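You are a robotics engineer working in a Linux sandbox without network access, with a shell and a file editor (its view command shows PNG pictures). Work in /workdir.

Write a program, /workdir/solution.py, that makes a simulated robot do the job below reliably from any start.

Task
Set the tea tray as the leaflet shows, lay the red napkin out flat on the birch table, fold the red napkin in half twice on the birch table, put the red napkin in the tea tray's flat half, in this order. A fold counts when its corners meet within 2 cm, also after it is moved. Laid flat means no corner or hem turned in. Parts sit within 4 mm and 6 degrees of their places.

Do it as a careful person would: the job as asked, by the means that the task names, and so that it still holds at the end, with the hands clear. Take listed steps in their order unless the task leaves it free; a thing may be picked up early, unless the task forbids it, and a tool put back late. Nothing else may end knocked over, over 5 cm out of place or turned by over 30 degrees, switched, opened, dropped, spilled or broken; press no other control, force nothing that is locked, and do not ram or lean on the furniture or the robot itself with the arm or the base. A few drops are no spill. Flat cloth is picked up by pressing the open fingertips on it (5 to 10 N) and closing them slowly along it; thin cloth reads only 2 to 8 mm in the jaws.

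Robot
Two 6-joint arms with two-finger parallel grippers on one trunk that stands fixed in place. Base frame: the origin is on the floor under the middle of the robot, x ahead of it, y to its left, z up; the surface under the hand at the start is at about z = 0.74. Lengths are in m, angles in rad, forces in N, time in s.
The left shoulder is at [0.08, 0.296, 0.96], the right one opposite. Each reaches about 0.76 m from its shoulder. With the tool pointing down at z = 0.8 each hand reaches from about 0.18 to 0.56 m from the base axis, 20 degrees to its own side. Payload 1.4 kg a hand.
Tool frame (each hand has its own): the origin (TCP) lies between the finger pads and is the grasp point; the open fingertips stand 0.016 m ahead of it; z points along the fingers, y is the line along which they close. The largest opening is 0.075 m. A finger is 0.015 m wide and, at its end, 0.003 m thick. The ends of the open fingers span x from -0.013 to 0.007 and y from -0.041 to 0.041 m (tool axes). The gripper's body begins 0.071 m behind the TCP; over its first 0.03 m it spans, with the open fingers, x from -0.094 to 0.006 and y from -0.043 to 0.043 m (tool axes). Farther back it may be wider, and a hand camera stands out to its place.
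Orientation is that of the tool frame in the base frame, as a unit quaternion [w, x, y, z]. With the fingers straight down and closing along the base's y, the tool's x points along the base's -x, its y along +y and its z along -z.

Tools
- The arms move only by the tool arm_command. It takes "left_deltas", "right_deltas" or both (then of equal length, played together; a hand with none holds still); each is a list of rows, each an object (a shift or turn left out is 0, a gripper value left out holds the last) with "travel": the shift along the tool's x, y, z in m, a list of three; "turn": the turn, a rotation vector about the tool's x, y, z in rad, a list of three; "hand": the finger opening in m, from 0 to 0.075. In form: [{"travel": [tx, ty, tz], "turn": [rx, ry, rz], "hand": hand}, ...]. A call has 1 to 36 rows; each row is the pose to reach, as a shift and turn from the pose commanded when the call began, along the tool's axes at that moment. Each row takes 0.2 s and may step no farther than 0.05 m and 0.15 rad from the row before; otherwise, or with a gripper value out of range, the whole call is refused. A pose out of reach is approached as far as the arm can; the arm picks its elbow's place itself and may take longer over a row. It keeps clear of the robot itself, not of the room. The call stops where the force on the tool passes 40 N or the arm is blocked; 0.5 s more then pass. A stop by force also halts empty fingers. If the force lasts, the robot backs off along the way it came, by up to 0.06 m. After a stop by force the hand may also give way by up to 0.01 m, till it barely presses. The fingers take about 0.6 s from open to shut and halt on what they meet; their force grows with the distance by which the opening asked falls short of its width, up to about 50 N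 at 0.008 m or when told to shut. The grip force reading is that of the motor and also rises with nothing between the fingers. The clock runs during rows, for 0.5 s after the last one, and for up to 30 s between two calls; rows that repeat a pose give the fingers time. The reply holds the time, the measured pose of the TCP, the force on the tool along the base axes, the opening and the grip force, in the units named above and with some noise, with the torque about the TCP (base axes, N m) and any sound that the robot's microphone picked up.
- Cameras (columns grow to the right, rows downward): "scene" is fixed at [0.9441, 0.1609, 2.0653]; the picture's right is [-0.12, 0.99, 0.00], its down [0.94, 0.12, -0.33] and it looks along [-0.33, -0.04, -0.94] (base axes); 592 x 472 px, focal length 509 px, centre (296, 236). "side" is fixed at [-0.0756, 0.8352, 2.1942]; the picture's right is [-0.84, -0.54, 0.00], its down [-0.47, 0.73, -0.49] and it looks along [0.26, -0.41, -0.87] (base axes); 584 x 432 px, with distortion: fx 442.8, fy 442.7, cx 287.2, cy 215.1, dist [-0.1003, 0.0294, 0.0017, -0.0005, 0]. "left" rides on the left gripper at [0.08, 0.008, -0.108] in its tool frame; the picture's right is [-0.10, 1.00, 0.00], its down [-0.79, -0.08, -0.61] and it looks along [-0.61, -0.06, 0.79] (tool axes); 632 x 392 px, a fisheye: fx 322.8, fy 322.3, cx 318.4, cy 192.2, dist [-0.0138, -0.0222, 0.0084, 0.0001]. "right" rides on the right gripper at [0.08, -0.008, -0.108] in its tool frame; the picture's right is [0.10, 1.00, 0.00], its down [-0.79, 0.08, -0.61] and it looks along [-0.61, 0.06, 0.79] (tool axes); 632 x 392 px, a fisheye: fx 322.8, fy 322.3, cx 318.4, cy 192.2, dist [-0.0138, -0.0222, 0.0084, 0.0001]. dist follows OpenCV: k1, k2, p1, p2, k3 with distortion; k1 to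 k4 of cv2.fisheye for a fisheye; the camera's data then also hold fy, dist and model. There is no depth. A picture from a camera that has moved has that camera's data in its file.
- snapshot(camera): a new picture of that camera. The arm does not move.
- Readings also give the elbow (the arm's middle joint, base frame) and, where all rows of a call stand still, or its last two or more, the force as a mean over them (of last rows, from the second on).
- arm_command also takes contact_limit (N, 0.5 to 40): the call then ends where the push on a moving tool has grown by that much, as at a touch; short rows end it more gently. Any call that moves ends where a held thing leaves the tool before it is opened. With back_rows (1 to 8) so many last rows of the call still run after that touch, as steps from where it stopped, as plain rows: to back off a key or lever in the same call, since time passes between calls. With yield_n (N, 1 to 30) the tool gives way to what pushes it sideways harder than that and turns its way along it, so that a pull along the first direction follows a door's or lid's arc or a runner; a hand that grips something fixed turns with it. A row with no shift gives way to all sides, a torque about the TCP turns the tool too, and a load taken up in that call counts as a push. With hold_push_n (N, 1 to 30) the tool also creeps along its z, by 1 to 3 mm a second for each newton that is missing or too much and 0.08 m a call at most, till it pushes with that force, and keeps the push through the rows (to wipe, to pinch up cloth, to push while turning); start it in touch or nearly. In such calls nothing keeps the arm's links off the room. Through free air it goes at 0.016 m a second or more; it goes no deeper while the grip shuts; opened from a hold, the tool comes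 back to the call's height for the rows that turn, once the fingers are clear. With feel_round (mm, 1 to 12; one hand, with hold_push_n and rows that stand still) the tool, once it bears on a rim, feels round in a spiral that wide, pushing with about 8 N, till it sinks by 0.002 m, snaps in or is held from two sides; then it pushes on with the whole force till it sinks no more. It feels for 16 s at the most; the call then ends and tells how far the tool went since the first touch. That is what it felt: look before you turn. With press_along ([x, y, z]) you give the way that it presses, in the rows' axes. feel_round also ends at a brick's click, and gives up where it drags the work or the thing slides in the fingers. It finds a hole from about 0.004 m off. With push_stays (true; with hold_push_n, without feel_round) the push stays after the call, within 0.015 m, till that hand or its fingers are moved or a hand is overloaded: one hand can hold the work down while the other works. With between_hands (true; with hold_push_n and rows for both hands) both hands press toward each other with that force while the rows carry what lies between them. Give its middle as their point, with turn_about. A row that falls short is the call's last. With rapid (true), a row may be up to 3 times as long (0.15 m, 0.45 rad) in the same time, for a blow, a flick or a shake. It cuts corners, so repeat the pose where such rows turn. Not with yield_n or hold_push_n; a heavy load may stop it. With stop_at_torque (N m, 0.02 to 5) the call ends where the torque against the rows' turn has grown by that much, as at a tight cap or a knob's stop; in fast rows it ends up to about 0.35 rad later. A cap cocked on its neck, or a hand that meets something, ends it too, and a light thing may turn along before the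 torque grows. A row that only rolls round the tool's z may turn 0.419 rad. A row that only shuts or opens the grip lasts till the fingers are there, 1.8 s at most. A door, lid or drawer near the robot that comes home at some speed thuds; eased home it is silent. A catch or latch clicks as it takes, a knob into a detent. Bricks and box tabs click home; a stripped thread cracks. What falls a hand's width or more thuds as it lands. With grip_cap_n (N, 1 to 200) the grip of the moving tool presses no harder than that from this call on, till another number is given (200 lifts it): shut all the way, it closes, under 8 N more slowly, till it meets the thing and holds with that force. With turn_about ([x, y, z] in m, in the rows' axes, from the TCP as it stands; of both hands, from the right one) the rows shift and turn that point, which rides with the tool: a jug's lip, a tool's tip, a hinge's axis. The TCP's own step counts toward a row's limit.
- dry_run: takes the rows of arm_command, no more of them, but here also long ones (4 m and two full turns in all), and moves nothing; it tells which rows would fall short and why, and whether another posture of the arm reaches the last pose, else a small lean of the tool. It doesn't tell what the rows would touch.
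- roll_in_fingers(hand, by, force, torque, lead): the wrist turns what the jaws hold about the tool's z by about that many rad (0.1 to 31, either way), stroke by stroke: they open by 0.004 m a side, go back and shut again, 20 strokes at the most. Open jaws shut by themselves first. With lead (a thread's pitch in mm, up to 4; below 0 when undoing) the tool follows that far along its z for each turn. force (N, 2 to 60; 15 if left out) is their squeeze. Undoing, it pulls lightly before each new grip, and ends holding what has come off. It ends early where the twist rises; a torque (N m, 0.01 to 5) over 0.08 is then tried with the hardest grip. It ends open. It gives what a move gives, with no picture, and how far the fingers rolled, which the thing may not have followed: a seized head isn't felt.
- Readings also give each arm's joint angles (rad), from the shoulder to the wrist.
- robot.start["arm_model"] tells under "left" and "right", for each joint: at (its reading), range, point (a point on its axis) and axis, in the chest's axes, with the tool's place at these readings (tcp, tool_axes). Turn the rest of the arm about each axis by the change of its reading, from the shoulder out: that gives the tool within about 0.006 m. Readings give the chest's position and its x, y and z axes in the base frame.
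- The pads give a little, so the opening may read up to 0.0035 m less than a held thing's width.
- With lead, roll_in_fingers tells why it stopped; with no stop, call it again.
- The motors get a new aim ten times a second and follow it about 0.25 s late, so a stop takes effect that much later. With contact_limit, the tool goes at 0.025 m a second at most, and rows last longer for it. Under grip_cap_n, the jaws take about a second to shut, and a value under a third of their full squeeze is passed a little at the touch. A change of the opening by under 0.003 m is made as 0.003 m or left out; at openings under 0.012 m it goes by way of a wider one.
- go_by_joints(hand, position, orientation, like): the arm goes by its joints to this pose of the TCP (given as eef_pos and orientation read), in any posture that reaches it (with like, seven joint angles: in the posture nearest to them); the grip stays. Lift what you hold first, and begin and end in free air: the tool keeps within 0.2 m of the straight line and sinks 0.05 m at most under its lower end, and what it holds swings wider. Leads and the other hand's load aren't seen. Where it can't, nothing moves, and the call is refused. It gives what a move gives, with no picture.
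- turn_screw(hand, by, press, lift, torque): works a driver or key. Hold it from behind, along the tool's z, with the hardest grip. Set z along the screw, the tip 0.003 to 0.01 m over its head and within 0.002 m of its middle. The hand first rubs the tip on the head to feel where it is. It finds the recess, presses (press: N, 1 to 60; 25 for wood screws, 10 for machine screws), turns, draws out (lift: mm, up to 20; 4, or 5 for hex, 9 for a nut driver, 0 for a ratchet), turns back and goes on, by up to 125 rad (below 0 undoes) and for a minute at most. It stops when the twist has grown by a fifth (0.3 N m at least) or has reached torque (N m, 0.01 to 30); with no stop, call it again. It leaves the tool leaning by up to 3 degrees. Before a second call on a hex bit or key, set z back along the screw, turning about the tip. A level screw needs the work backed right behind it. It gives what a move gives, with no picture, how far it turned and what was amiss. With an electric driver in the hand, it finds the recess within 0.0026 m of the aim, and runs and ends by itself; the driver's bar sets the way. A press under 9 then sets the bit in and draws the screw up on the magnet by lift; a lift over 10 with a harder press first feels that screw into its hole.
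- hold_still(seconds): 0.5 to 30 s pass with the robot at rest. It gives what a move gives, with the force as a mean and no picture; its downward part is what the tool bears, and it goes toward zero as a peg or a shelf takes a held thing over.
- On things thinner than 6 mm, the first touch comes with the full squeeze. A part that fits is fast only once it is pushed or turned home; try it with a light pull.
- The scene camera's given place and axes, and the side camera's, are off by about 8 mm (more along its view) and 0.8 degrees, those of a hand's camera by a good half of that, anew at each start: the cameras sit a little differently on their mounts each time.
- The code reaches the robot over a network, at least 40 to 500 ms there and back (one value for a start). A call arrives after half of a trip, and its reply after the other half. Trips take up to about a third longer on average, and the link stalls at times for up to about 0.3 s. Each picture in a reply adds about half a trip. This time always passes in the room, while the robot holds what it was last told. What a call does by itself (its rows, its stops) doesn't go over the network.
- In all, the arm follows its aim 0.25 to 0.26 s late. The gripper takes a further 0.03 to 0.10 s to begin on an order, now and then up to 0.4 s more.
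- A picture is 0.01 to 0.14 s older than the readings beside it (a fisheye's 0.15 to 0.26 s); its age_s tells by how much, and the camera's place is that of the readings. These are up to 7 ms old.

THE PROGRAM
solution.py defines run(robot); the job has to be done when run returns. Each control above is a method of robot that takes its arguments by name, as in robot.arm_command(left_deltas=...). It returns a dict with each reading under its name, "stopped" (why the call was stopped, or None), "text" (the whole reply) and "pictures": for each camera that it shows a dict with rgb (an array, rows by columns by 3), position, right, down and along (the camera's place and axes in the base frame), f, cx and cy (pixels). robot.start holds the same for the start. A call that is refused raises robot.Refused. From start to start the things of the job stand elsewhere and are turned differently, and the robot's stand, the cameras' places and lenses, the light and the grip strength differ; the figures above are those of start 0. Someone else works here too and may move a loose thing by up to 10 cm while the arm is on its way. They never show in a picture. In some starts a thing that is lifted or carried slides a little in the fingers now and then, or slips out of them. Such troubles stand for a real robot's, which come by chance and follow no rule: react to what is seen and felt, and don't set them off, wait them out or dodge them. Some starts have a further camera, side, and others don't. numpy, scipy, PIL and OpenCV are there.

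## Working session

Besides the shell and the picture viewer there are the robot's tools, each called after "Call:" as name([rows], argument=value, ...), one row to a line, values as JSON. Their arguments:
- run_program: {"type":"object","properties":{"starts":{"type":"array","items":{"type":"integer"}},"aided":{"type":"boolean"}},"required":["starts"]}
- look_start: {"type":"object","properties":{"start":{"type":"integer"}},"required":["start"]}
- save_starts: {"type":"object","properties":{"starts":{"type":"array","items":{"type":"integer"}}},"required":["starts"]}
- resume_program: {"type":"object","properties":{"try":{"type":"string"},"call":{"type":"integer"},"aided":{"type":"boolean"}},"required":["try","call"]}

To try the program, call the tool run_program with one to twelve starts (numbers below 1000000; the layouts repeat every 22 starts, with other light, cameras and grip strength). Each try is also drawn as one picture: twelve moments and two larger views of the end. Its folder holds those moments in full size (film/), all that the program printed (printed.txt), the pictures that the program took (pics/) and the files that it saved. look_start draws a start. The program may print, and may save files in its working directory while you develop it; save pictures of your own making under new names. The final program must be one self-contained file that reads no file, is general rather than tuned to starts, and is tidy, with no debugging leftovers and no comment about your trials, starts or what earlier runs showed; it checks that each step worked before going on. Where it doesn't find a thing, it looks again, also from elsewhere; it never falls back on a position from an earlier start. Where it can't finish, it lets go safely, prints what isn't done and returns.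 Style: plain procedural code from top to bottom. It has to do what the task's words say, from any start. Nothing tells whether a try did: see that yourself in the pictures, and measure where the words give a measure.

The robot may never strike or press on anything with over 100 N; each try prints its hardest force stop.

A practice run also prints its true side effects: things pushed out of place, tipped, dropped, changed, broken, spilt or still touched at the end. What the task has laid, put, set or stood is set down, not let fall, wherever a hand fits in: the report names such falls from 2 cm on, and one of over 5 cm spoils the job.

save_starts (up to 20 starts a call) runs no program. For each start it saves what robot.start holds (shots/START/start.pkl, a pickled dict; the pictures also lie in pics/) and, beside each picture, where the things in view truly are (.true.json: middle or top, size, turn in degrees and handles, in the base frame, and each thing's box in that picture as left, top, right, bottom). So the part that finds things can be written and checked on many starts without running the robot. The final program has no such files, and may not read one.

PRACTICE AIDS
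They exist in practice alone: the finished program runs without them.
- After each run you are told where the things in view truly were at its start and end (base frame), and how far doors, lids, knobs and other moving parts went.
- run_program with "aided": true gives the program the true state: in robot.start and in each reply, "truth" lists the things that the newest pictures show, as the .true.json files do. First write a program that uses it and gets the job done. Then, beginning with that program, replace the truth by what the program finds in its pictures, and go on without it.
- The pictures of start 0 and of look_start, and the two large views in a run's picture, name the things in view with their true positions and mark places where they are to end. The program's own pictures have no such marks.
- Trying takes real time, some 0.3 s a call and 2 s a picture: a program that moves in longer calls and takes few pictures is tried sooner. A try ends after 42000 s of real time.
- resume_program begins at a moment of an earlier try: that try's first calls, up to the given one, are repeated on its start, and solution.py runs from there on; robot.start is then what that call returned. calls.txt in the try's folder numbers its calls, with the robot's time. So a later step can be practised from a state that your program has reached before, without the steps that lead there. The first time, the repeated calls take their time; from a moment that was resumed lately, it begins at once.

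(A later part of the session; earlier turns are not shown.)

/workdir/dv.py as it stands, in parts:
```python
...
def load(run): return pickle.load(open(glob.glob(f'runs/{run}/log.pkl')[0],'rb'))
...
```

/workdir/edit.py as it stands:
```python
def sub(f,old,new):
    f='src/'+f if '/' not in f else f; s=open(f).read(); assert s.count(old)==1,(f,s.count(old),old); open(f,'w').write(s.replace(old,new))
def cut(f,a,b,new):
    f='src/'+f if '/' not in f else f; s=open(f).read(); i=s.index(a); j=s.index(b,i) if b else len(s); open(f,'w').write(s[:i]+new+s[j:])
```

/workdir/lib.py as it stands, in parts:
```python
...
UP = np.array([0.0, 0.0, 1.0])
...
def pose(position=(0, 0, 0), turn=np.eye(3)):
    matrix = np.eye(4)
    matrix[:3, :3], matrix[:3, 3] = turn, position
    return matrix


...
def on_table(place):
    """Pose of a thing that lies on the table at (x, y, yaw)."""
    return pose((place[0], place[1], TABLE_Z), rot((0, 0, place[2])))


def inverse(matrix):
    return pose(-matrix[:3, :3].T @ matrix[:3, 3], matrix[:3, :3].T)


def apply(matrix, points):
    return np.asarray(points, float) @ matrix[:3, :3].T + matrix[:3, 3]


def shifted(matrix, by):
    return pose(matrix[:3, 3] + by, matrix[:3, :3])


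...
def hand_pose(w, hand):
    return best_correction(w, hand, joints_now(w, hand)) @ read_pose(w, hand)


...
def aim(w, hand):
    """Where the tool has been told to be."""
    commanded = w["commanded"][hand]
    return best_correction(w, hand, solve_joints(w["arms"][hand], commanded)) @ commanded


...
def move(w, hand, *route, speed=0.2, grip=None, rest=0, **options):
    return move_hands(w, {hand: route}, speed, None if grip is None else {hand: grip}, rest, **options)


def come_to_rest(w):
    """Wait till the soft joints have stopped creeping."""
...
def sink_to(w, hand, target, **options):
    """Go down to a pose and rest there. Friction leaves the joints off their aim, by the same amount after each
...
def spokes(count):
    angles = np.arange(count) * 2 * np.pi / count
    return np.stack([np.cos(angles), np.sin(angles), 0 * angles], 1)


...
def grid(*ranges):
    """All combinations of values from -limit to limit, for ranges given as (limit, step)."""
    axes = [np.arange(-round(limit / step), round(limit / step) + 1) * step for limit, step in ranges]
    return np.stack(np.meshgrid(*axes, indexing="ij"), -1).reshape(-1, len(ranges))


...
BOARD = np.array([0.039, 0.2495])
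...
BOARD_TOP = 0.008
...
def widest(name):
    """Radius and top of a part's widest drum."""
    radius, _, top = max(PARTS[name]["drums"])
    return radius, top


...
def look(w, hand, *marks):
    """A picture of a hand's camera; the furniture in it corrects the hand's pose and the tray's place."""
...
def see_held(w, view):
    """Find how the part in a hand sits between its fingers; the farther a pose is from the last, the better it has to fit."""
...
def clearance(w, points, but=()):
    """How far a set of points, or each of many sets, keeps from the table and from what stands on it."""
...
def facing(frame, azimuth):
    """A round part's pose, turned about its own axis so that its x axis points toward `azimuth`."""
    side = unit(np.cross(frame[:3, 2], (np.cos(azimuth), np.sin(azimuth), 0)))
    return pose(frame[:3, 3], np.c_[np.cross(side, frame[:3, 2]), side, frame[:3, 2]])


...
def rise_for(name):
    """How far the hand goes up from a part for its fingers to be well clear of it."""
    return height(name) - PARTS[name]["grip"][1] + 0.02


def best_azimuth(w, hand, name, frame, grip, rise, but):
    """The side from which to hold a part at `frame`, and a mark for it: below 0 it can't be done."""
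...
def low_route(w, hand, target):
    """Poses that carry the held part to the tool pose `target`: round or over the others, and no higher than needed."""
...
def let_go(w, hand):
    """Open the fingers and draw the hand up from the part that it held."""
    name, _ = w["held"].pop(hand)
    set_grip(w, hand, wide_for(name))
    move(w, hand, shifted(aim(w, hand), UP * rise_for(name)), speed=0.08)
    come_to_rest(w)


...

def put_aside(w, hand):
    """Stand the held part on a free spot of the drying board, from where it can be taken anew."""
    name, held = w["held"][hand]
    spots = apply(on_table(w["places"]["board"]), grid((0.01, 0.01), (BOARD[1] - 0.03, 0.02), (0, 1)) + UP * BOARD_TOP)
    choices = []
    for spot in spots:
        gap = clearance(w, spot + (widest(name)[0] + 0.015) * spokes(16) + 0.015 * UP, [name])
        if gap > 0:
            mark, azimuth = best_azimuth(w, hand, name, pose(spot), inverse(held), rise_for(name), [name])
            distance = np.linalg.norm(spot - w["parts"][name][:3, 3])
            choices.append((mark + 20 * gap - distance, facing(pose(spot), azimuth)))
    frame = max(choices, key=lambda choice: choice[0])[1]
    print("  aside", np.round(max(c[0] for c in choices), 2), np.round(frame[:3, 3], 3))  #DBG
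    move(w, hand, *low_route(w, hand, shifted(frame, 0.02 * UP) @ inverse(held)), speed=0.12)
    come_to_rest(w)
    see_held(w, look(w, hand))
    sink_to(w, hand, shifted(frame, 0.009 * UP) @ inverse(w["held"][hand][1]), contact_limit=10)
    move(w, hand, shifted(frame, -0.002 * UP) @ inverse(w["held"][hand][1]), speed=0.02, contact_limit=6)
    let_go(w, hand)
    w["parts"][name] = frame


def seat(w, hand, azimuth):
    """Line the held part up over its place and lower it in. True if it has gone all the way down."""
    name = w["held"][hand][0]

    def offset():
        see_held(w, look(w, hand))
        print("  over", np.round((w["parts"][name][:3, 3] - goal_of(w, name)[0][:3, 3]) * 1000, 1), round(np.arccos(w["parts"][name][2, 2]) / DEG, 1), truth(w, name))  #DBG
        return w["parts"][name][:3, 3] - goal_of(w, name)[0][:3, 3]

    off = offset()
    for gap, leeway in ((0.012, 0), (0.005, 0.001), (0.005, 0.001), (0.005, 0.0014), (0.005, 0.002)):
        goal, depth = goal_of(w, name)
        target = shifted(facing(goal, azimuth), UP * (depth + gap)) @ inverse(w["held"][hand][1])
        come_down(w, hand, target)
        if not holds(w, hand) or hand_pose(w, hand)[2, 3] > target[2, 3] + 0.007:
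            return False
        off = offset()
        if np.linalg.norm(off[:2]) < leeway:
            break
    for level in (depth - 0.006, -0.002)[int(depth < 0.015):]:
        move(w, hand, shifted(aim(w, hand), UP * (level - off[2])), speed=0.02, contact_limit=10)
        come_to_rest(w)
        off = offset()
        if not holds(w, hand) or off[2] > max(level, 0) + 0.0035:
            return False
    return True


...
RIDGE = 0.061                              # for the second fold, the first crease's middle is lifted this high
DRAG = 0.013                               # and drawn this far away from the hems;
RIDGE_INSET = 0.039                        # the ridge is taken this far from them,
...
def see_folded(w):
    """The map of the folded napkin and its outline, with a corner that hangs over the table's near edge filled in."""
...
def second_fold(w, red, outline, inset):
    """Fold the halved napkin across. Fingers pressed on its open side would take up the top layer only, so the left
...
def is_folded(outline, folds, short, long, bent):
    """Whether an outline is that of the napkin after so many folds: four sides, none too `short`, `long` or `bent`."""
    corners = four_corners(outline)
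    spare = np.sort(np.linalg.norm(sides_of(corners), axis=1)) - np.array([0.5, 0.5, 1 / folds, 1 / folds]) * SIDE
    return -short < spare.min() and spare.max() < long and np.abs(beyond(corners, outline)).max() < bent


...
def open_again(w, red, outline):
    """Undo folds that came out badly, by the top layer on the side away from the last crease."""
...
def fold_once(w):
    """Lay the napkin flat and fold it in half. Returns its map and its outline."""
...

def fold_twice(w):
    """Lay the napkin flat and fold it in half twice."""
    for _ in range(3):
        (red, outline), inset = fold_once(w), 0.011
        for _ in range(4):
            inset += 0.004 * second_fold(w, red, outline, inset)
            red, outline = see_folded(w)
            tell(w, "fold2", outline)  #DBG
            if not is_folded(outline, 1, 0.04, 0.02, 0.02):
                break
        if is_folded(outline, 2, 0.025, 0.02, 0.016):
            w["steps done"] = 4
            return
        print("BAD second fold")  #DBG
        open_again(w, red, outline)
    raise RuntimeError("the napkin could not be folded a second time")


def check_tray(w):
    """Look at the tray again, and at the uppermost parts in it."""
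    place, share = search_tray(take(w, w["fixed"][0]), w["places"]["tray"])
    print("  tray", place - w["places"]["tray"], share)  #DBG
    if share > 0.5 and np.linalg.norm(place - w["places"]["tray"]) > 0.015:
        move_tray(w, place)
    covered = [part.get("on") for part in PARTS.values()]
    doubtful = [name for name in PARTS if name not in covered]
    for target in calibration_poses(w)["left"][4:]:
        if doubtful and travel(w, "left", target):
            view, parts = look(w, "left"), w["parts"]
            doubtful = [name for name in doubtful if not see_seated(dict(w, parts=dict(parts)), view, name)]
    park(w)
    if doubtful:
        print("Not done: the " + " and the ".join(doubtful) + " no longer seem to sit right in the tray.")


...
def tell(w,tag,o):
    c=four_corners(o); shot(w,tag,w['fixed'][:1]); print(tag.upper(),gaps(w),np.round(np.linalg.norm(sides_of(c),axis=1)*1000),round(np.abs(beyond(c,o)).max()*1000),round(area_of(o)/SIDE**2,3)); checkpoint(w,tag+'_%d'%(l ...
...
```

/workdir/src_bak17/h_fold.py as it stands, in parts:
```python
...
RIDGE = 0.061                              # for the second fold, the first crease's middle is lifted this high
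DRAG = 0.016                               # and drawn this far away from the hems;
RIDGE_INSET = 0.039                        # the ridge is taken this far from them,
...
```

```bash
cd /workdir && cat src/f_hands.py
```

```text
# ---------------------------------------------------------------- planning moves with cloth

PINCH = 0.055                              # the opening from which a pleat is taken up
STROKE = 0.004                             # the opening with which cloth is stroked
STIFFNESS = np.array([340, 350, 350, 35, 18, 12])       # of the joints, in N m per rad
GIVE = 0.00015                             # of the links, in m per N


def fingertips(spot, azimuth, lean, level=0.0):
    """The tool's pose when its fingertips are `level` over a spot of the table."""
    axes = tool(azimuth, lean)
    return pose((spot[0], spot[1], TABLE_Z + level) - axes @ (np.clip(0.04 * lean, -0.006, 0.007), 0, TIP), axes)


TURNS, LEANS = (values.ravel() * DEG for values in np.meshgrid(np.arange(0, 360, 15), np.r_[-40:41:10, 48]))
SLIDING = 2 * np.maximum(np.abs(LEANS) - 12 * DEG, 0) ** 2       # the fault of fingers that slide as they press
BODY_POINTS = np.vstack([HAND_POINTS[HAND_POINTS[:, 2] < -0.02], box_corners((-0.08, -0.005), (-0.035, 0.035), (-0.2,))])
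# Balls (x, y, z, radius) that hold a hand and its camera.
HAND_BALLS = np.vstack([(-0.003, 0, 0.002, 0.016), (-0.012, 0, -0.025, 0.025), (-0.028, 0, -0.052, 0.033),
                        np.c_[box_corners((-0.022, -0.066), (-0.018, 0.018), (-0.095,)), [0.032] * 4],
                        (-0.044, 0, -0.13, 0.045), (0.025, 0, -0.12, 0.015), (0.05, 0, -0.12, 0.015), (0.088, 0, -0.118, 0.025)])


def arm_balls(w, hand, frames):
    """Balls that hold an arm from its elbow on, for each of many tool poses: their middles and radii."""
    arm = w["arms"][hand]
    swing, lift, elbow, bend = solve_joints(arm, frames).T[:4, :, None]
    out, pitch = np.c_[toward(arm["signs"][0] * swing[:, 0]), 0 * swing], bend + lift + elbow - np.pi / 2
    wrist = at_each(frames, arm["wrist"][None])[:, 0]
    knuckle = wrist - arm["link"] * (np.cos(pitch) * out - np.sin(pitch) * UP)
    elbow = (arm["base"] + arm["shoulder"][0] * out + arm["shoulder"][2] * UP
             + arm["upper"] * (np.sin(lift) * out + np.cos(lift) * UP))
    links = np.concatenate([np.linspace(elbow, knuckle, 6, axis=1), np.linspace(wrist, knuckle, 2, False, axis=1)], 1)
    return np.concatenate([links, at_each(frames, HAND_BALLS[:, :3])], 1), np.r_[[0.048] * 8, HAND_BALLS[:, 3]]


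def apart_marks(w, frames):
    """Marks for how far the arms keep apart, with each of the left one's tool poses and each of the right one's."""
    (left, radii), (right, _) = (arm_balls(w, hand, np.array(frames[hand])) for hand in HANDS)
    gaps = cdist(left.reshape(-1, 3), right.reshape(-1, 3)).reshape(len(left), len(radii), len(right), len(radii))
    return ((gaps - radii).min(3) - radii[:, None]).min(1) / 0.025 - 0.7


def pose_marks(w, hand, frames):
    """Marks for tool poses: 1 where the arm is well within its range and clear of things, below 0 where it isn't."""
    points = at_each(frames, BODY_POINTS)
    x, y, z = np.moveaxis(apply(inverse(on_table(w["places"]["table"])), points), -1, 0)
    leaflet, bench = np.max([-x, -0.18 - y, z - 0.28], 0).min(-1), np.maximum(y + TABLE[1] + 0.08, z - 0.2).min(-1)
    gaps = np.min([clearance(w, points), plate_clearance(points), leaflet, bench], 0)
    return np.minimum(np.minimum(joint_room(w, hand, frames) / 0.12, gaps / 0.012), 1)


TIP_POSES = np.array([fingertips((0, 0), turn + np.pi / 2, lean, -TABLE_Z) for turn, lean in zip(TURNS, LEANS)])


def tool_choices(w, hand, spot, closing=0.0, level=0.0, roll=(0, 0, 0), which=slice(None)):
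    """Poses with the fingertips on a spot, for each lean and each turn from a closing direction; and their marks."""
    frames = pose(np.r_[spot, TABLE_Z + level], rot(roll) @ rot(closing * UP)) @ TIP_POSES[which]
    return frames, pose_marks(w, hand, frames) - 0.3 * LEANS[which] ** 2


def stances(w, spots, closings, faults, level=0.0, roll=(0, 0, 0)):
    """The likeliest of each hand's tool choices, given their faults: indices, poses, and a mark for each pair.

    A hand with no spot stays where it is.
    """
    indices, frames, marks = {}, {}, {}
    for hand in HANDS:
        indices[hand], frames[hand], marks[hand] = np.zeros(1, int), aim(w, hand)[None], np.ones(1)
        if hand in spots:
            which = np.flatnonzero(faults[hand] < 1)
            poses, worth = tool_choices(w, hand, spots[hand], closings[hand], level, roll, which)
            best = np.argsort(faults[hand][which] - worth)[:max(1, min(40, np.sum(worth > 0)))]
            indices[hand], frames[hand], marks[hand] = which[best], poses[best], worth[best]
    return indices, frames, np.minimum(np.minimum.outer(marks["left"], marks["right"]), apart_marks(w, frames))


def reaching(w, hand, targets, enough=1):
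    """Poses in the air, with the fingers pointed farther outward where the arm needs that; and their marks."""
    tips, pitches = at_each(targets, TIP * UP[None]), np.arange(0, 80, 5) * DEG
    turns = pitches[:, None] * unit(np.cross(tips - w["arms"][hand]["base"], UP))
    poses = np.repeat(targets[:, None], len(pitches), 1)
    poses[..., :3, 3] -= tips
    poses[..., :3, :] = Rotation.from_rotvec(turns.reshape(-1, 3)).as_matrix().reshape(turns.shape + (3,)) @ poses[..., :3, :]
    poses[..., :3, 3] += tips
    marks = pose_marks(w, hand, poses.reshape(-1, 4, 4)).reshape(poses.shape[:2])
    best = np.arange(len(targets)), (np.minimum(marks, enough) - 0.5 * pitches).argmax(1)
    return poses[best], marks[best]


def routes_of(w, starts, ends, turn, trail, steps):
    """Poses that take the hands from `starts` to `ends`, turning round each other by `turn`.

    A step is the share of the way, a shift along `trail` and a rise.
    """
    first, last = (np.mean([frame[:3, 3] for frame in frames.values()], 0) for frames in (starts, ends))
    return {hand: [starts[hand], *reaching(w, hand, np.array([
        pose(first + share * (last - first) + np.r_[ahead * trail, up], rot(share * turn * UP))
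        @ between(pose(-first) @ starts[hand], inverse(pose(last, rot(turn * UP))) @ ends[hand], share)
        for share, ahead, up in steps]))[0]] for hand in starts}


def route_mark(w, routes):
    """A mark for moving one or both hands through their lists of poses."""
    count = max(map(len, routes.values()))
    apart_mark = np.diag(apart_marks(w, {hand: routes.get(hand, [aim(w, hand)] * count) for hand in HANDS})).min()
    return min(apart_mark, *(pose_marks(w, hand, np.array(route)).min() for hand, route in routes.items()))


def plan_carry(w, spots, closings, choices, strictness, level=0.008):
    """The best way to take cloth at `spots` (one per hand) and bring it to one of `choices`.

    A choice is its worth, the hands' spots and closing directions at the end, the cloth's turn, the direction in
    which it trails, the rotation vector by which the fingers are then tilted, and the steps of the route.
    `strictness` weighs the left and the right hand's keeping to their closing directions, not twisting the cloth,
    and not swinging it in its own plane. Returns a mark and the routes.
    """
    askew = {hand: weight * wrapped(TURNS, np.pi) ** 2 + SLIDING for hand, weight in zip(HANDS, strictness)}
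    twisted = (strictness[2] * wrapped(TURNS - TURNS[:, None]) ** 2
               + strictness[3] * ((LEANS - LEANS[:, None]) * np.cos(TURNS)) ** 2)
    taken, firsts, taking = stances(w, spots, closings, askew)
    pairs = np.argwhere(taking > 0)
    best = (-np.inf, None)
    for worth, ends, directions, turn, trail, tilt, steps in sorted(choices, key=lambda choice: -choice[0]):
        if not len(pairs) or worth + taking.max() <= best[0]:
            break
        faults = {hand: (hand in spots) * (askew[hand][:, None] + twisted)[taken[hand]] for hand in HANDS}
        laid, lasts, laying = stances(w, ends, directions, {hand: faults[hand].min(0) for hand in ends}, level, tilt)
        if worth + laying.max() <= best[0] or laying.max() <= 0:
            continue
        _, ahead, up = max(map(tuple, steps))
        left, right = (reaching(w, hand, pose(np.r_[ahead * trail, up]) @ lasts[hand])[1] + 9 * (hand not in spots) for hand in HANDS)
        laying = np.minimum(laying, np.minimum.outer(left, right))
        left, right = (faults[hand][:, laid[hand]][pairs[:, side]] for side, hand in enumerate(HANDS))
        worths = worth - (left[:, :, None] + right[:, None]) / 2
        hopes = worths + np.minimum(taking[taking > 0][:, None, None], np.where(laying > 0, laying, -np.inf))
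        for _ in range(5):
            pair, *last = where = np.unravel_index(hopes.argmax(), hopes.shape)
            if hopes[where] <= best[0]:
                break
            routes = routes_of(w, *({hand: frames[hand][picks[HANDS.index(hand)]] for hand in spots}
                                    for frames, picks in ((firsts, pairs[pair]), (lasts, last))), turn, trail, steps)
            mark = route_mark(w, routes)
            if mark > 0 and min(hopes[where], worths[where] + mark) > best[0]:
                best = (min(hopes[where], worths[where] + mark), routes)
            alike = [np.cos(turns[:, None] - turns) > 0.7 for hand in HANDS for turns in (TURNS[taken[hand]], TURNS[laid[hand]])]
            hopes[np.ix_(alike[0][pairs[pair, 0], pairs[:, 0]] & alike[2][pairs[pair, 1], pairs[:, 1]],
                         alike[1][last[0]], alike[3][last[1]])] = -np.inf
    return best


def plan_slide(w, paths, closings=None):
    """The best routes for sliding fingertips through lists of spots on the table, and a mark for them.

    `closings` gives the direction in which the fingers are to close at each spot.
    """
    count, frames, marks = max(map(len, paths.values())), {}, {}
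    faults = SLIDING / 2 + 0.1 * LEANS ** 2 + bool(closings) * wrapped(TURNS, np.pi) ** 2
    for hand in HANDS:
        frames[hand], marks[hand] = np.tile(aim(w, hand), (count, 1, 1, 1)), np.ones(1)
        if hand in paths:
            poses, worths = zip(*(tool_choices(w, hand, *stop) for stop in zip(paths[hand], closings or [0] * count)))
            worth = np.min(worths, 0)
            worth = np.where(worth > -0.1, 0.1 * worth + np.minimum(worth, 0.5) - faults, -np.inf)
            best = np.argsort(-worth)[:60]
            frames[hand], marks[hand] = np.array(poses)[:, best], worth[best]
    gaps = np.min([apart_marks(w, {hand: frames[hand][stop] for hand in HANDS}) for stop in range(count)], 0)
    pairs = np.minimum(np.where(gaps > 0, gaps, -np.inf), np.minimum.outer(*marks.values())) + 0.01 * np.add.outer(*marks.values())
    picks = dict(zip(HANDS, np.unravel_index(pairs.argmax(), pairs.shape)))
    return pairs.max(), {hand: list(frames[hand][:, picks[hand]]) for hand in paths}


def go_high(w, targets, width, level=TRAVEL_Z):
    """Take hands to their poses by the high route: together, or one by one where they might meet. True if they are there."""
    for way in ((1, 0, 0), (0, 1, 0.5), (1, 1, 1), None):
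        routes = {hand: high_route(w, hand, target, level) for hand, target in targets.items()}
        turns = [list(routes)]
        if len(routes) > 1:
            marks = np.minimum(apart_marks(w, {hand: [aim(w, hand)] + routes[hand] for hand in HANDS}), 2)
            orders = [np.diag(marks), np.r_[marks[:, 0], marks[-1]], np.r_[marks[0], marks[:, -1]]]
            turns = [turns, [["left"], ["right"]], [["right"], ["left"]]][np.argmax([order.mean() for order in orders])]
        if all([move_hands(w, {hand: routes[hand] for hand in turn}, grips={hand: width for hand in turn}, rest=1)
                for turn in turns]):
            return True
        for hand in targets if way else ():
            outward = np.multiply(way, (1, np.sign(w["arms"][hand]["base"][1]), 1))
            move(w, hand, shifted(aim(w, hand), 0.04 * outward), speed=0.08)
    return False


# ---------------------------------------------------------------- handling cloth

def settle(w, hands=HANDS):
    come_to_rest(w)
    w["commanded"].update({hand: read_pose(w, hand) for hand in hands})


def tip_of(frame):
    return apply(frame, UP * TIP)


def has_cloth(w, hand):
    return 0.0009 < opening(w, hand) < 0.02


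def cloth_shift(w, view, red, spot):
    """How far the cloth round a spot lies from where a map has it, as a picture shows it; also how well that fits."""
    xs, ys = map_axes(w)
    row, column = int((spot[0] - xs[0]) / CELL), int((spot[1] - ys[0]) / CELL)
    seen = np.pad(red_map(w, view), 100)[row + 60:row + 141, column + 60:column + 141]
    known = np.pad(red, 100)[row + 35:row + 166, column + 35:column + 166]
    fits = cv2.matchTemplate(known, seen, cv2.TM_CCORR) / max(1, np.abs(seen).sum())
    shifts = -grid((25 * CELL, CELL), (25 * CELL, CELL))
    best = np.argmax(fits.ravel() - np.linalg.norm(shifts, axis=1))
    return shifts[best], fits.ravel()[best]


def hover(w, targets, red, width, smooth=False):
    """Bring the fingertips over their poses on the cloth. Returns the poses as corrected by a look, or None if the
    cloth isn't as the map has it. A `smooth` napkin's outline tells each hand exactly where it is."""
    above = {hand: reaching(w, hand, shifted(target, 0.06 * UP)[None], 0.2)[0][0] for hand, target in targets.items()}
    if not go_high(w, above, width):
        return None
    come_to_rest(w)
    if smooth and has_moved(w, red):
        return None
    targets, hems = dict(targets), hems_of(napkin_outline(w, red))
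    for hand, target in targets.items():
        view = look(w, hand, *[hems] * smooth)
        shift, fits = cloth_shift(w, view, red, tip_of(target))
        print("  cloth shift", hand, np.round(shift * 1000), round(float(fits), 2))  #DBG
        if fits < 0.7:
            return None
        targets[hand] = target if smooth else shifted(target, np.r_[shift, 0])
    for level in (0.025, 0.011)[:1 + smooth]:
        if not move_hands(w, {hand: [shifted(target, level * UP)] for hand, target in targets.items()}, 0.04):
            return None
        settle(w, targets)
    return targets


def has_moved(w, red):
    """Whether the napkin now shows where a map has none of it."""
    fresh = (red_map(w, take(w, w["fixed"][0])) > 0) & (cv2.dilate(red, np.ones((7, 7), np.uint8)) < 0)
    print("  fresh red", fresh.sum() * CELL ** 2 * 1e4)  #DBG
    return fresh.sum() * CELL ** 2 > 0.0008


def pressing(w, hand, frame, force):
    """The pose to ask for so that fingertips that touch the table in a pose press straight down on it."""
    arm = w["arms"][hand]
    q = solve_joints(arm, frame)
    heights = np.array([tip_of(forward(arm, q + step)[0])[2] for step in 1e-4 * np.eye(7, 6)])
    bent = forward(arm, q - force * (heights[:6] - heights[6]) / 1e-4 / STIFFNESS)[0]
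    return shifted(bent @ inverse(forward(arm, q)[0]) @ frame, -GIVE * force * UP)


def press(w, targets, force):
    """Press fingertips on the cloth, from just over it, both alike. Returns the poses in which they touch it."""
    touching, aims = dict(targets), dict(targets)
    print("  above", {hand[0]: np.round((tip_of(hand_pose(w, hand)) - tip_of(targets[hand])) * 1000, 1) for hand in targets})  #DBG
    for push in np.multiply(force, (0.5, 0.8, 1.1)):
        move_hands(w, {hand: [pressing(w, hand, frame, push)] for hand, frame in aims.items()}, 0.03, rest=2)
        for hand, frame in touching.items():
            now, tip = hand_pose(w, hand), tip_of(aims[hand])
            off = tip_of(now) - tip_of(frame)
            rise, levelling = (off[2] + GIVE * push) * UP, rot(0.7 * now[2, 1] * np.cross(UP, now[:3, 1]))
            touching[hand] = shifted(frame, rise)
            aims[hand] = pose(tip + rise - off * (0.7, 0.7, 0), levelling) @ shifted(aims[hand], -tip)
        print("  press", {hand[0]: (np.round((tip_of(hand_pose(w, hand)) - tip_of(targets[hand])) * 1000, 1), w["reading"][hand + "_ft_force"][2], round(float(np.arcsin(hand_pose(w, hand)[2, 1]) / DEG), 1)) for hand in targets})  #DBG
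    return touching


def pinch(w, targets, force):
    """Press open fingertips on the cloth and close them slowly along it. Returns each hand's pressing pose and its
    opening before."""
    touching = press(w, targets, force)
    pressed = {hand: (aim(w, hand), opening(w, hand)) for hand in targets}
    for share in np.r_[np.linspace(0, 1, 8)[1:], 1]:
        play(w, {hand: [frame] for hand, (frame, _) in pressed.items()},
             {hand: (1 - share) * width for hand, (_, width) in pressed.items()}, grip_cap_n=200)
    print("  pinch", {hand[0]: (opening(w, hand), np.round((tip_of(hand_pose(w, hand)) - tip_of(touching[hand])) * 1000, 1)) for hand in touching})  #DBG
    move_hands(w, {hand: [shifted(frame, 0.003 * UP)] for hand, frame in touching.items()}, 0.05)
    return pressed


def unpinch(w, pressed):
    """Let pleats go by opening the fingers while they press on them, which spreads them out again."""
    pressed = {hand: pressed[hand] for hand in pressed if has_cloth(w, hand)}
    if pressed:
        shares = np.r_[0, np.linspace(0, 1, 8)]
        move_hands(w, {hand: [frame] for hand, (frame, _) in pressed.items()}, 0.03)
        play(w, {hand: [frame] * len(shares) for hand, (frame, _) in pressed.items()},
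             {hand: shares * width for hand, (_, width) in pressed.items()})
        move_hands(w, {hand: [shifted(hand_pose(w, hand), 0.008 * UP)] for hand in pressed}, 0.05)


def withdraw(w, hands, width=0.02):
    """Open the fingers a little and draw them back from the cloth."""
    play(w, {hand: [aim(w, hand)] * 2 for hand in hands}, {hand: max(width, opening(w, hand)) for hand in hands})
    routes = {}
    for hand in hands:
        ways = unit(np.linspace(-aim(w, hand)[:3, 2], UP + (0.4, 0, 0), 6))
        frames = near_poses(aim(w, hand), 0.05 * ways)
        routes[hand] = [frames[np.argmax(np.minimum(pose_marks(w, hand, frames), 0.5) - 0.02 * np.arange(6))]]
    move_hands(w, routes, speed=0.06)
    settle(w, hands)


def let_down(w, hands, trail, width=0.04):
    """Let go of a crease: the finger on the side where the cloth trails stays, the other one moves away over the table."""
    shares, paths = np.linspace(0, 1, 6)[1:], {}
    for hand in hands:
        closing = aim(w, hand)[:3, 1]
        away = np.r_[-np.sign(closing[:2] @ trail) * closing[:2], abs(closing[2])]
        paths[hand] = [shifted(aim(w, hand), share * width / 2 * away) for share in shares]
    play(w, paths, {hand: shares * width for hand in hands})
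    withdraw(w, hands)


def take_cloth(w, red, routes, force, width=PINCH, smooth=False):
    """Pinch the cloth where the routes begin. True if each hand holds it; else it is left lying."""
    targets = hover(w, {hand: route[0] for hand, route in routes.items()}, red, width, smooth)
    if targets is None:
        return False
    pressed = pinch(w, targets, force)
    if holding(w, routes):
        return True
    unpinch(w, pressed)
    withdraw(w, list(routes))
    return False


def slide(w, red, options, closings=None):
    """Press fingertips on the cloth and slide it along the table. Of the `options`, each a list of spots per hand,
    an early one that is well within reach is taken. With `closings` the fingers are open. True if it was done."""
    plans = [plan_slide(w, paths, closings) for paths in options]
    mark, routes = plans[np.argmax([plan[0] - 0.03 * rank for rank, plan in enumerate(plans)])]
    print("  slide", round(mark, 2), describe(routes), {h[0]: np.round(table_coords(w, [apply(p, UP * TIP)[:2] for p in r]), 2).tolist() for h, r in routes.items()})  #DBG
    width = OPEN if closings else STROKE
    targets = mark > -np.inf and hover(w, {hand: route[0] for hand, route in routes.items()}, red, width)
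    if not targets or not move_hands(w, {hand: [shifted(targets[hand], 0.006 * UP)] for hand in routes}, 0.04):
        return False
    for hand, route in routes.items():
        lagging = route[:-1] + [shifted(route[-1], 0.01 * unit(route[-1][:3, 3] - route[-2][:3, 3]))]
        routes[hand] = [shifted(step, (aim(w, hand) - route[0])[:3, 3]) for step in lagging]
    length = sum(max(apart(*route[leg:leg + 2])[0] for route in routes.values()) for leg in range(len(lagging) - 1))
    paths = rows_along(routes, max(0.04, length / 5))
    done = play(w, {hand: routes[hand][:1] * 7 + path[:29] for hand, path in paths.items()}, hold_push_n=3)
    withdraw(w, list(routes), width)
    return done


def span(w, where):
    return np.subtract(*(apply(where(w, hand), UP * TIP) for hand in HANDS))


def pull_taut(w, routes, lag):
    """Part the hands till the cloth holds them back by `lag`; returns the routes, kept that far apart."""
    settle(w)
    for _ in range(7):
        step = 0.007 * unit(span(w, aim))
        move_hands(w, {hand: [shifted(aim(w, hand), side * step)] for hand, side in zip(HANDS, (1, -1))}, 0.05, rest=3)
        if np.linalg.norm(span(w, aim)) - np.linalg.norm(span(w, hand_pose)) > lag or not holding(w, HANDS):
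            break
    planned = np.subtract(*(apply(routes[hand][-1], UP * TIP) for hand in HANDS))
    step = (unit(planned) * np.linalg.norm(span(w, aim)) - planned) / 2
    print("  taut", _, np.round(np.linalg.norm([span(w, aim), span(w, hand_pose), planned], axis=1) * 1000))  #DBG
    return {hand: [shifted(frame, side * step) for frame in routes[hand]] for hand, side in zip(HANDS, (1, -1))}


def holding(w, hands):
    return all(has_cloth(w, hand) for hand in hands)


def carry(w, routes, speed, lag=0):
    """Follow routes with the cloth, pulling it taut at their highest step. True if it was held all the way.

    If it slips from one hand, the other still lays it down.
    """
    top = 1 + max(range(len(routes["left" if "left" in routes else "right"])),
                  key=lambda index: round(min(apply(route[index], UP * TIP)[2] for route in routes.values()), 2) + index * 1e-4)
    done = move_hands(w, {hand: route[1:top] for hand, route in routes.items()}, speed, rest=2)
    routes = {hand: route[top:] for hand, route in routes.items()}
    if lag and holding(w, routes):
        routes = pull_taut(w, routes, lag)
    shot(w, "hang", list(routes))  #DBG
    for _ in range(3):
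        if move_hands(w, routes, 0.8 * speed, rest=2):
            return done and holding(w, routes)
        done, routes = False, {hand: route[-1:] for hand, route in routes.items()}
    return False
```

```bash
cd /workdir && cat src/g_lay.py; sed -n 288,302p src/d_parts.py
```

```text
# ---------------------------------------------------------------- laying the napkin flat

MIDDLE = -0.295                            # the napkin is worked on this far from the table's middle line
LAYING = [(0.1, 0, 0.05), (0.4, 0.115, 0.16), (0.7, 0.23, 0.23), (1, 0.355, 0.255), (1, 0.275, 0.18), (1, 0.195, 0.1),
          (1, 0.12, 0.06), (1, 0.057, 0.048), (1, 0, 0)]


def table_spot(w, ahead, aside):
    """A spot given by its distance from the table's near edge and from its middle line."""
    return apply(on_table(w["places"]["table"]), (ahead - TABLE[0], aside, 0))[:2]


def table_coords(w, spots):
    """The distances of spots from the table's near edge and from its middle line."""
    return turned(np.asarray(spots) - w["places"]["table"][:2], -w["places"]["table"][2]) + (TABLE[0], 0)


def rim_of(middle, angle, halves):
    """Points round a rectangle."""
    points = grid((1, 0.25), (1, 0.25))
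    return middle + turned(points[np.abs(points).max(1) == 1] * halves, angle)


def free_room(w, spots):
    """How far some spots keep from the tray, the drying board and the leaflet; and from the table's edges."""
    tray, board, table = (turned(spots - w["places"][name][:2], -w["places"][name][2]) for name in ("tray", "board", "table"))
    things = [np.max(np.abs(tray) - TRAY, -1), np.max(np.abs(board) - BOARD, -1), np.max((0, -0.18) - table, -1)]
    return np.min(things), np.min(np.array(TABLE) - np.abs(table))


def crease_spots(middle, across, reach):
    """The hands' spots on a line: the left hand's to the left, as seen along the direction `across`."""
    return {hand: middle + side * reach * toward(across + np.pi / 2) for hand, side in zip(HANDS, (1, -1))}


def taking_mark(w, spots, closing):
    """How well the hands can pinch the cloth at their spots, closing in a direction."""
    askew = {hand: (hand in spots) * (30 * wrapped(TURNS, np.pi) ** 2 + SLIDING) for hand in HANDS}
    which, _, marks = stances(w, spots, {hand: closing for hand in spots}, askew)
    return np.max(marks - np.add.outer(*(askew[hand][which[hand]] for hand in HANDS)) / 2)


def tipped(trail, angle):
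    """The rotation vector that tilts fingers which point down toward a direction."""
    return angle * np.cross(np.r_[toward(trail), 0], UP)


def plan_lay(w, spots, closings):
    """The best way to hang the napkin up by spots on two opposite hems, whichever hand takes which, and to draw it over
    the table toward the near edge: a mark and the routes."""
    plans, ahead = [], w["places"]["table"][2]
    for hands in (HANDS, HANDS[::-1]):
        taken = dict(zip(hands, spots))
        turn = wrapped(ahead - bearing(taken["left"] - taken["right"]) + np.pi / 2)
        choices = [(-0.3 * (hands != HANDS) - 3 * abs(aside) - 0.3 * abs(tip_over),
                    crease_spots(table_spot(w, -0.012, MIDDLE + aside), ahead, SIDE / 2 - 0.015),
                    {hand: ahead for hand in HANDS}, turn, toward(ahead), tipped(ahead, tip_over), LAYING)
                   for aside, tip_over in grid((0.02, 0.02), (30 * DEG, 15 * DEG))]
        plans.append(plan_carry(w, taken, dict(zip(hands, closings)), choices, (4, 4, 1, 0.5), 0.032))
    return max(plans, key=lambda plan: plan[0])


def lay_by_hem(w, red, routes):
    """Hang the napkin up and draw it down onto the table; and if enough of it lies there to hold the rest, on over the
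    near edge, so that the end beyond the fingers falls open. False if it couldn't be taken."""
    if not take_cloth(w, red, routes, 7):
        return False
    along = unit(routes["left"][-1][:3, 3] - routes["right"][-1][:3, 3])
    slack = {hand: route[:1] + [shifted(step, -0.02 * side * along) for step in route[1:-1]]
             for (hand, route), side in zip(sorted(routes.items()), (1, -1))}
    held = carry(w, slack, 0.15, 0.014)
    rows = map_axes(w)[0] > table_spot(w, 0.13, MIDDLE)[0]
    lying = np.sum(red_map(w, take(w, w["fixed"][0]))[rows] > 0) * CELL ** 2 / SIDE
    print("  lying", held, round(lying * 1000))  #DBG
    share = np.clip((lying - 0.045) / 0.04, 0.15, 1) if held else 0.15
    ends = {hand: shifted(route[-1], (aim(w, hand) - route[-2])[:3, 3] + (1 - share) * (route[-2] - route[-1])[:3, 3] * (1, 1, 0))
            for hand, route in routes.items()}
    move_hands(w, {hand: [between(aim(w, hand), shifted(end, 0.025 * UP), 0.8), end] for hand, end in ends.items()}, 0.08, rest=2)
    shot(w, "laid", HANDS)  #DBG
    withdraw(w, HANDS, 0.03)
    return True


def full_square(outline):
    """The corners that the napkin would have if all of its outline that isn't turned in stayed where it is."""
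    def corners_of(x):
        return x[:2] + np.array([(0, 0), (1, 0), (1, 1), (0, 1)]) @ toward(x[2:]) * SIDE

    def misfit(x):
        gaps = beyond(corners_of(x), outline) / 0.003
        return np.r_[np.where(gaps > 0, gaps / 2, np.tanh(gaps / 2)), (x[3] - x[2] - np.pi / 2) / DEG / 2]

    corners = four_corners(outline)
    starts = [np.r_[corner, angle, angle + np.pi / 2] for corner, side in zip(corners, bearing(sides_of(corners)))
              for angle in (side, side - 8 * DEG)]
    return corners_of(min((least_squares(misfit, start, max_nfev=30) for start in starts), key=lambda found: found.cost).x)


def is_flat(outline, curled=False):
    """Whether an outline is that of the whole napkin: four full, straight hems that end in sharp corners, or in
    `curled` ones, which stand up a little and so look blunt."""
    corners = four_corners(outline)
    sharp = corner_marks(outline)[0][(tips_of(outline)[:, None] + np.arange(-4, 5)) % len(outline)].max(1)
    return (max(cdist(corners, outline).min(1).max(), np.abs(beyond(corners, outline)).max()) < 0.0135 + 0.002 * curled
            and (curled or sharp.min() > 0.16) and np.linalg.norm(sides_of(corners), axis=1).min() > SIDE - 0.011)


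def far_side_is_flat(outline):
    """Whether the side of an outline that is farthest from the robot is a full, straight hem with square corners."""
    corners = four_corners(outline)
    corners = np.roll(corners, -np.argmax((corners + sides_of(corners) / 2)[:, 0]), 0)
    sides, points = sides_of(corners), outline[beyond(corners[:2], outline) < 0.08]
    return (np.linalg.norm(sides[0]) > SIDE - 0.016 and cdist(corners[:2], outline).min(1).max() < 0.018
            and np.abs(beyond(corners, points)).max() < 0.016 and np.abs(unit(sides[[1, 3]]) @ unit(sides[0])).max() < 0.2)


def near_side(w, outline):
    """The left and the right end of the side that is nearest to the robot."""
    points = full_square(outline) if area_of(outline) > 0.75 * SIDE ** 2 else outline
    ahead, aside = table_coords(w, points).T
    return np.array([points[np.argmax(side * aside - 1.2 * ahead)] for side in (1, -1)])


def spread(w, red, outline):
    """Draw a heap out by the near corner on its roomier side."""
    marks, inward = corner_marks(outline)
    ahead, aside = table_coords(w, outline).T
    side = np.sign(MIDDLE - aside.mean())
    corner = max(likely_corners(outline), key=lambda index: marks[index] + 8 * (side * aside[index] - ahead[index]))
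    path = [outline[corner] + 0.028 * toward(inward[corner]), table_spot(w, 0.075, MIDDLE - 0.025 + 0.17 * side)]
    slide(w, red, [{hand: path} for hand in HANDS])


def push_over_edge(w, red, outline, depth, back):
    """With a hand near each side, `depth` behind the near hem, stretch the napkin and slide that hem over the table's
    edge, where what is turned under falls open. With `back`, draw it up again."""
    ends, options = near_side(w, outline), []
    along = unit(ends[0] - ends[1])
    behind, aside = cross(outline - ends.mean(0), along), (outline - ends.mean(0)) @ along
    for depth in depth - np.array([0, 0.02, 0.04]):
        gaps = np.abs(behind - min(depth, 0.7 * behind.max()))
        sides = aside[gaps < gaps.min() + 0.004]
        sides = np.array([sides.max() - 0.04, sides.min() + 0.04])
        stretch = np.clip(0.12 - (sides[0] - sides[1]) / 2, 0.005, 0.03)
        options.append({hand: [ends.mean(0) + side * along + depth * turned(along, -np.pi / 2)]
                        + [table_spot(w, ahead, MIDDLE + side + sign * stretch) for ahead in [0.03] + back * [depth + 0.04]]
                        for hand, side, sign in zip(HANDS, sides, (1, -1))})
    return slide(w, red, options)


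def draw_up(w, red, outline, dip):
    """Take the napkin near its far side, let `dip` of its length down over the table's edge, and draw it up again."""
    ahead, aside = table_coords(w, outline).T
    far = ahead[np.abs(aside - aside.mean()) < 0.045]
    far, corners = far[far > far.mean()].min(), four_corners(outline)
    askew = wrapped(bearing(sides_of(corners)[np.argmax((corners + sides_of(corners) / 2)[:, 0])]), np.pi / 2)
    askew *= area_of(outline) > 0.7 * SIDE ** 2
    paths = [[table_spot(w, far - inset, aside.mean()), table_spot(w, max(0.04, min(far, SIDE - dip if dip else far) - inset), aside.mean()),
              table_spot(w, min(SIDE + 0.03, far + 0.115) - inset, MIDDLE + 0.02)] for inset in (0.055, 0.08, 0.105)]
    slide(w, red, [{"right": path} for path in paths], [np.pi / 2 + askew, np.pi / 2, np.pi / 2])


def lay_by_best_hem(w, red, outline, hems, inset):
    """Lay the napkin by one of `hems`, each a mark and two indices of its outline. False if none could be taken.

    The fingers take the hems on either side of it, clear of the corners, whose tips would stay bent.
    """
    best = (-np.inf, None)
    for mark, first, second in hems[:4]:
        stretches = outline[(np.array([[first], [second]]) + np.outer((-1, 1), np.arange(12, 39))) % len(outline)]
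        closings = bearing(stretches[:, -1] - stretches[:, 0])
        worth, routes = plan_lay(w, stretches.mean(1) + inset * toward(closings + (-np.pi / 2, np.pi / 2)), closings)
        print("  hem", round(mark, 2), np.round(table_coords(w, outline[[first, second]]), 2).tolist(), round(worth, 2), routes and describe(routes))  #DBG
        if routes:
            best = max(best, (max(worth, -1) + 4 * mark, routes), key=lambda plan: plan[0])
    return bool(best[1]) and lay_by_hem(w, red, best[1])


def shift_napkin(w, red, outline, middle, turn):
    """Slide the napkin till its middle is at a spot, and turn it, with a hand on each side."""
    corners = four_corners(outline)
    centre, way = corners.mean(0), middle - corners.mean(0)
    side = np.argmax(sides_of(corners)[:, 1])
    along = sides_of(corners)[side] / 2 - 0.04 * unit(sides_of(corners)[side])
    lead = np.clip(cross(unit(along), way) / 0.15, -0.3, 0.3) * sides_of(corners)[(side + 1) % 4]
    slide(w, red, [{hand: [centre + spot, middle + turned(spot, turn)]
                    for hand, spot in zip(HANDS, (lead + share * along, lead - share * along))} for share in (1, 0.7)])


def shake_out(w, red, spot):
    """Lift the napkin by its top layer at a spot, so that its folds fall open, and draw it down again."""
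    trails = w["places"]["table"][2] + np.array([-45, 45]) * DEG
    choices = [(0, table_spot(w, 0.09, MIDDLE - 0.15 * np.sin(trail)), trail) for trail in trails]
    steps = [(0.1, 0, 0.05), (0.5, 0.12, 0.2), (1, 0.24, 0.3), (1, 0.12, 0.15), (1, 0, 0)]
    _, routes = max((plan_carry(w, {hand: spot}, {hand: 0}, [(worth, {hand: end}, {hand: 0}, 0, toward(trail), 0 * UP, steps)
                                                             for worth, end, trail in choices], (0, 0, 0.3, 0.05), 0.015)
                     for hand in HANDS), key=lambda plan: plan[0])
    print("  shake", round(_, 2), routes and describe(routes))  #DBG
    if routes and take_cloth(w, red, routes, 6):
        carry(w, routes, 0.15)
        withdraw(w, list(routes), 0.03)


def lay_flat(w):
    """Lay the napkin out till it is flat. Returns its map and its outline."""
    done = []
    for _ in range(24):
        red, outline = see_napkin(w)
        area = area_of(outline) / SIDE ** 2
        since = done[len(done) - done[::-1].index("lay"):] if "lay" in done else done
        overhangs, far_side_flat = table_coords(w, outline)[:, 0].min() < 0.004, area > 0.6 and far_side_is_flat(outline)
        shot(w, "flat", w["fixed"][:1]); checkpoint(w, "flat%d" % _); corners = four_corners(outline)  #DBG
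        print("FLAT", done[-1:], round(area, 3), np.round(np.linalg.norm(sides_of(corners), axis=1) * 1000), np.round(cdist(corners, outline).min(1) * 1000), round(np.abs(beyond(corners, outline)).max() * 1000), "far flat", far_side_flat)  #DBG
        if not overhangs and is_flat(outline, done.count("dip") > 2):
            return red, outline
        if done[-1:] == ["push"] or done[-1:] == ["lay"] and far_side_flat:
            draw_up(w, red, outline, 0.12 + 0.035 * since.count("dip"))
            done.append("dip")
        elif overhangs and done[-1:] != ["spread"] and done[-3:] != ["draw"] * 3:
            draw_up(w, red, outline, 0)
            done.append("draw")
        elif area < 0.42 and "spread" not in since[-2:]:
            spread(w, red, outline)
            done.append("spread")
        elif far_side_flat and since.count("push") < 2:
            push_over_edge(w, red, outline, 0.085, False)
            done.append("push")
        elif done[-1:] in (["comb"], ["draw"], ["dip"]):
            laid = lay_by_best_hem(w, red, outline, likely_hems(outline), 0.015 + 0.006 * ("miss" in since))
            done.append("lay" if laid else "miss")
        else:
            push_over_edge(w, red, outline, 0.12, True)
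            done.append("comb")
    raise RuntimeError("the napkin could not be laid flat")
        return on_table(w["places"]["tray"]) @ pose(RECESSES[name][:2] + (TRAY_FLOOR,)), TRAY_INSERT - TRAY_FLOOR
    below, sinks = PARTS[name]["on"], PARTS[name]["sinks"]
    return pose(apply(w["parts"][below], UP * (height(below) - sinks))), sinks


def see_seated(w, view, name):
    """Find a part that was let go at its place. True if it sits there; if it is perched, its pose is noted."""
    goal, _ = goal_of(w, name)
    middle, tilts = pose(UP * height(name) / 2), grid((20 * DEG, 4 * DEG), (20 * DEG, 4 * DEG))
    shifts = grid((0.006, 0.0015), (0.006, 0.0015), (0.006, 0.002)) + 0.004 * UP
    frames = np.vstack([near_poses(nudged(goal @ middle, np.r_[0, 0, 0, tilt]) @ inverse(middle), shifts)
                        for tilt in tilts[np.linalg.norm(tilts, axis=1) < 21 * DEG]])
    frame, share = best_pose(w, name, [view], frames, expected=goal)
    if share < 0.3:
        del w["parts"][name]
```

```bash
cd /workdir && grep -n "def sink_to" -A22 src/a_base.py && grep -n "def come_down" -A14 src/a_base.py && cat edit.py
```

```text
252:def sink_to(w, hand, target, **options):
253-    """Go down to a pose and rest there. Friction leaves the joints off their aim, by the same amount after each
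254-    such descent, so from here on the reading is taken for the aim."""
255-    done = move(w, hand, target, speed=0.04, **options)
256-    come_to_rest(w)
257-    w["commanded"][hand] = read_pose(w, hand)
258-    print("    sunk", np.round((hand_pose(w, hand)[:3, 3] - target[:3, 3]) * 1000, 1))  #DBG
259-    return done
260-
261-
262-def come_down(w, hand, target, grip=None):
263-    """Reach a pose in free air from above, with every joint coming from the same side as the last time."""
264-    aside = 0.008 * unit(np.cross(UP, target[:3, 3] - w["arms"][hand]["base"]))
265-    move(w, hand, shifted(target, 0.012 * UP + aside), shifted(target, 0.012 * UP), speed=0.06, grip=grip)
266-    return sink_to(w, hand, target)
267-
268-
269-def set_grip(w, hand, width, rows=2, **options):
270-    return play(w, {hand: [aim(w, hand)] * rows}, {hand: width}, **options)
271-
272-
273-def make_world(robot):
274-    w = {"robot": robot, "reading": robot.start, "arms": {hand: make_arm(robot.start, hand) for hand in HANDS},
262:def come_down(w, hand, target, grip=None):
263-    """Reach a pose in free air from above, with every joint coming from the same side as the last time."""
264-    aside = 0.008 * unit(np.cross(UP, target[:3, 3] - w["arms"][hand]["base"]))
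265-    move(w, hand, shifted(target, 0.012 * UP + aside), shifted(target, 0.012 * UP), speed=0.06, grip=grip)
266-    return sink_to(w, hand, target)
267-
268-
269-def set_grip(w, hand, width, rows=2, **options):
270-    return play(w, {hand: [aim(w, hand)] * rows}, {hand: width}, **options)
271-
272-
273-def make_world(robot):
274-    w = {"robot": robot, "reading": robot.start, "arms": {hand: make_arm(robot.start, hand) for hand in HANDS},
275-         "errors": {hand: np.zeros(len(ARM_SIGMA)) for hand in HANDS},
276-         "local": {hand: np.eye(4) for hand in HANDS}, "parts": {}, "set": [], "held": {}, "steps done": 0,
def sub(f,old,new):
    f='src/'+f if '/' not in f else f; s=open(f).read(); assert s.count(old)==1,(f,s.count(old),old); open(f,'w').write(s.replace(old,new))
def cut(f,a,b,new):
    f='src/'+f if '/' not in f else f; s=open(f).read(); i=s.index(a); j=s.index(b,i) if b else len(s); open(f,'w').write(s[:i]+new+s[j:])
```

```bash
cd /workdir && cat > /tmp/e1.py <<'EOF'
from edit import *
cut('d_parts.py','def put_aside','def seat(','''def free_stand(w, hand, tried):
    """The best pose on the drying board for the held part, away from the `tried` ones."""
    name, held = w["held"][hand]
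    spots = apply(on_table(w["places"]["board"]), grid((0.01, 0.01), (BOARD[1] - 0.03, 0.01), (0, 1)) + UP * BOARD_TOP)
    disc = np.vstack([share * (widest(name)[0] + 0.015) * spokes(16) for share in (0.3, 0.65, 1)]) + 0.015 * UP
    gaps = clearance(w, spots[:, None] + disc, [name])
    for frame in tried:
        gaps -= 0.1 * (np.linalg.norm(spots - frame[:3, 3], axis=1) < 0.045)
    choices = []
    for spot, gap in zip(spots, gaps):
        if gap >= min(0, gaps.max()):
            mark, azimuth = best_azimuth(w, hand, name, pose(spot), inverse(held), rise_for(name), [name])
            choices.append((mark + 20 * gap - np.linalg.norm(spot - w["parts"][name][:3, 3]), facing(pose(spot), azimuth)))
    print("  aside", np.round(max(c[0] for c in choices), 2), np.round(max(choices, key=lambda c: c[0])[1][:3, 3], 3))  #DBG
    return max(choices, key=lambda choice: choice[0])[1]


def put_aside(w, hand):
    """Stand the held part on a free spot of the drying board, from where it can be taken anew."""
    def holding_at(level):
        return shifted(tried[-1], level * UP) @ inverse(w["held"][hand][1])

    name, tried = w["held"][hand][0], []
    for _ in range(3):
        tried.append(free_stand(w, hand, tried))
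        move(w, hand, *low_route(w, hand, holding_at(0.02)), speed=0.12)
        come_to_rest(w)
        see_held(w, look(w, hand))
        sink_to(w, hand, holding_at(0.009), contact_limit=10)
        move(w, hand, holding_at(-0.002), speed=0.02, contact_limit=6)
        if hand_pose(w, hand)[2, 3] < holding_at(0.011)[2, 3] or len(tried) == 3:
            break
        move(w, hand, shifted(aim(w, hand), 0.02 * UP), speed=0.06)
    let_go(w, hand)
    w["parts"][name] = tried[-1]


''')
cut('z_run.py','def fold_twice','def check_tray','''def fold_again(w, red, outline):
    """Fold the halved napkin across. Returns its map and its outline."""
    inset = 0.011
    for _ in range(6):
        inset += 0.004 * second_fold(w, red, outline, inset)
        red, outline = see_folded(w)
        tell(w, "fold2", outline)  #DBG
        if not is_folded(outline, 1, 0.04, 0.02, 0.02):
            return red, outline
    raise RuntimeError("the halved napkin could not be taken up")


def fold_twice(w):
    """Lay the napkin flat and fold it in half twice."""
    for last in (False, True):
        red, outline = fold_again(w, *fold_once(w))
        if is_folded(outline, 2, 0.025, 0.02, 0.016):
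            w["steps done"] = 4
            return
        print("BAD second fold")  #DBG
        if not last:
            open_again(w, red, outline)
    raise RuntimeError("the napkin could not be folded a second time")


''')
sub('h_fold.py','DRAG = 0.013 ','DRAG = 0.016 ')
EOF
PYTHONPATH=. python3 /tmp/e1.py && ./build.py && cat > /tmp/t.py <<'EOF'
from lib import *
from dv import *
import time
log=load('113_start249')
import pickle
S=pickle.load(open('runs/113_start249/states.pkl','rb'))
for c in sorted(S):
    w=pickle.loads(S[c])
    if w['held']:
        w['reading']=[e[2] for e in log[:c] if 'left_width' in e[2]][-1]
        t=time.time(); print(c,w['held']['left'][0]); f=free_stand(w,'left',[]); free_stand(w,'left',[f]); print(time.time()-t,{k:np.round(v[:2,3],3) for k,v in w['parts'].items()}); break
EOF
PYTHONPATH=. python3 /tmp/t.py
```

```text
Traceback (most recent call last):
  File "/tmp/t.py", line 1, in <module>
    from lib import *
  File "/workdir/lib.py", line 8, in <module>
    import cv2
ModuleNotFoundError: No module named 'cv2'
```

```bash
cd /workdir && echo $PYTHONPATH; cp /tmp/t.py t104.py; python3 t104.py
```

```text
52 mint tea tin
  aside 1.16 [0.453 0.172 0.748]
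  aside 0.9 [0.473 0.342 0.748]
0.1812574863433838 {'mint tea tin': array([0.429, 0.174]), 'tea cup': array([0.442, 0.472]), 'cup lid': array([0.466, 0.258]), 'sugar pot lid': array([ 0.446, -0.018]), 'tea infuser': array([0.408, 0.37 ]), 'sugar pot': array([0.463, 0.105])}
```

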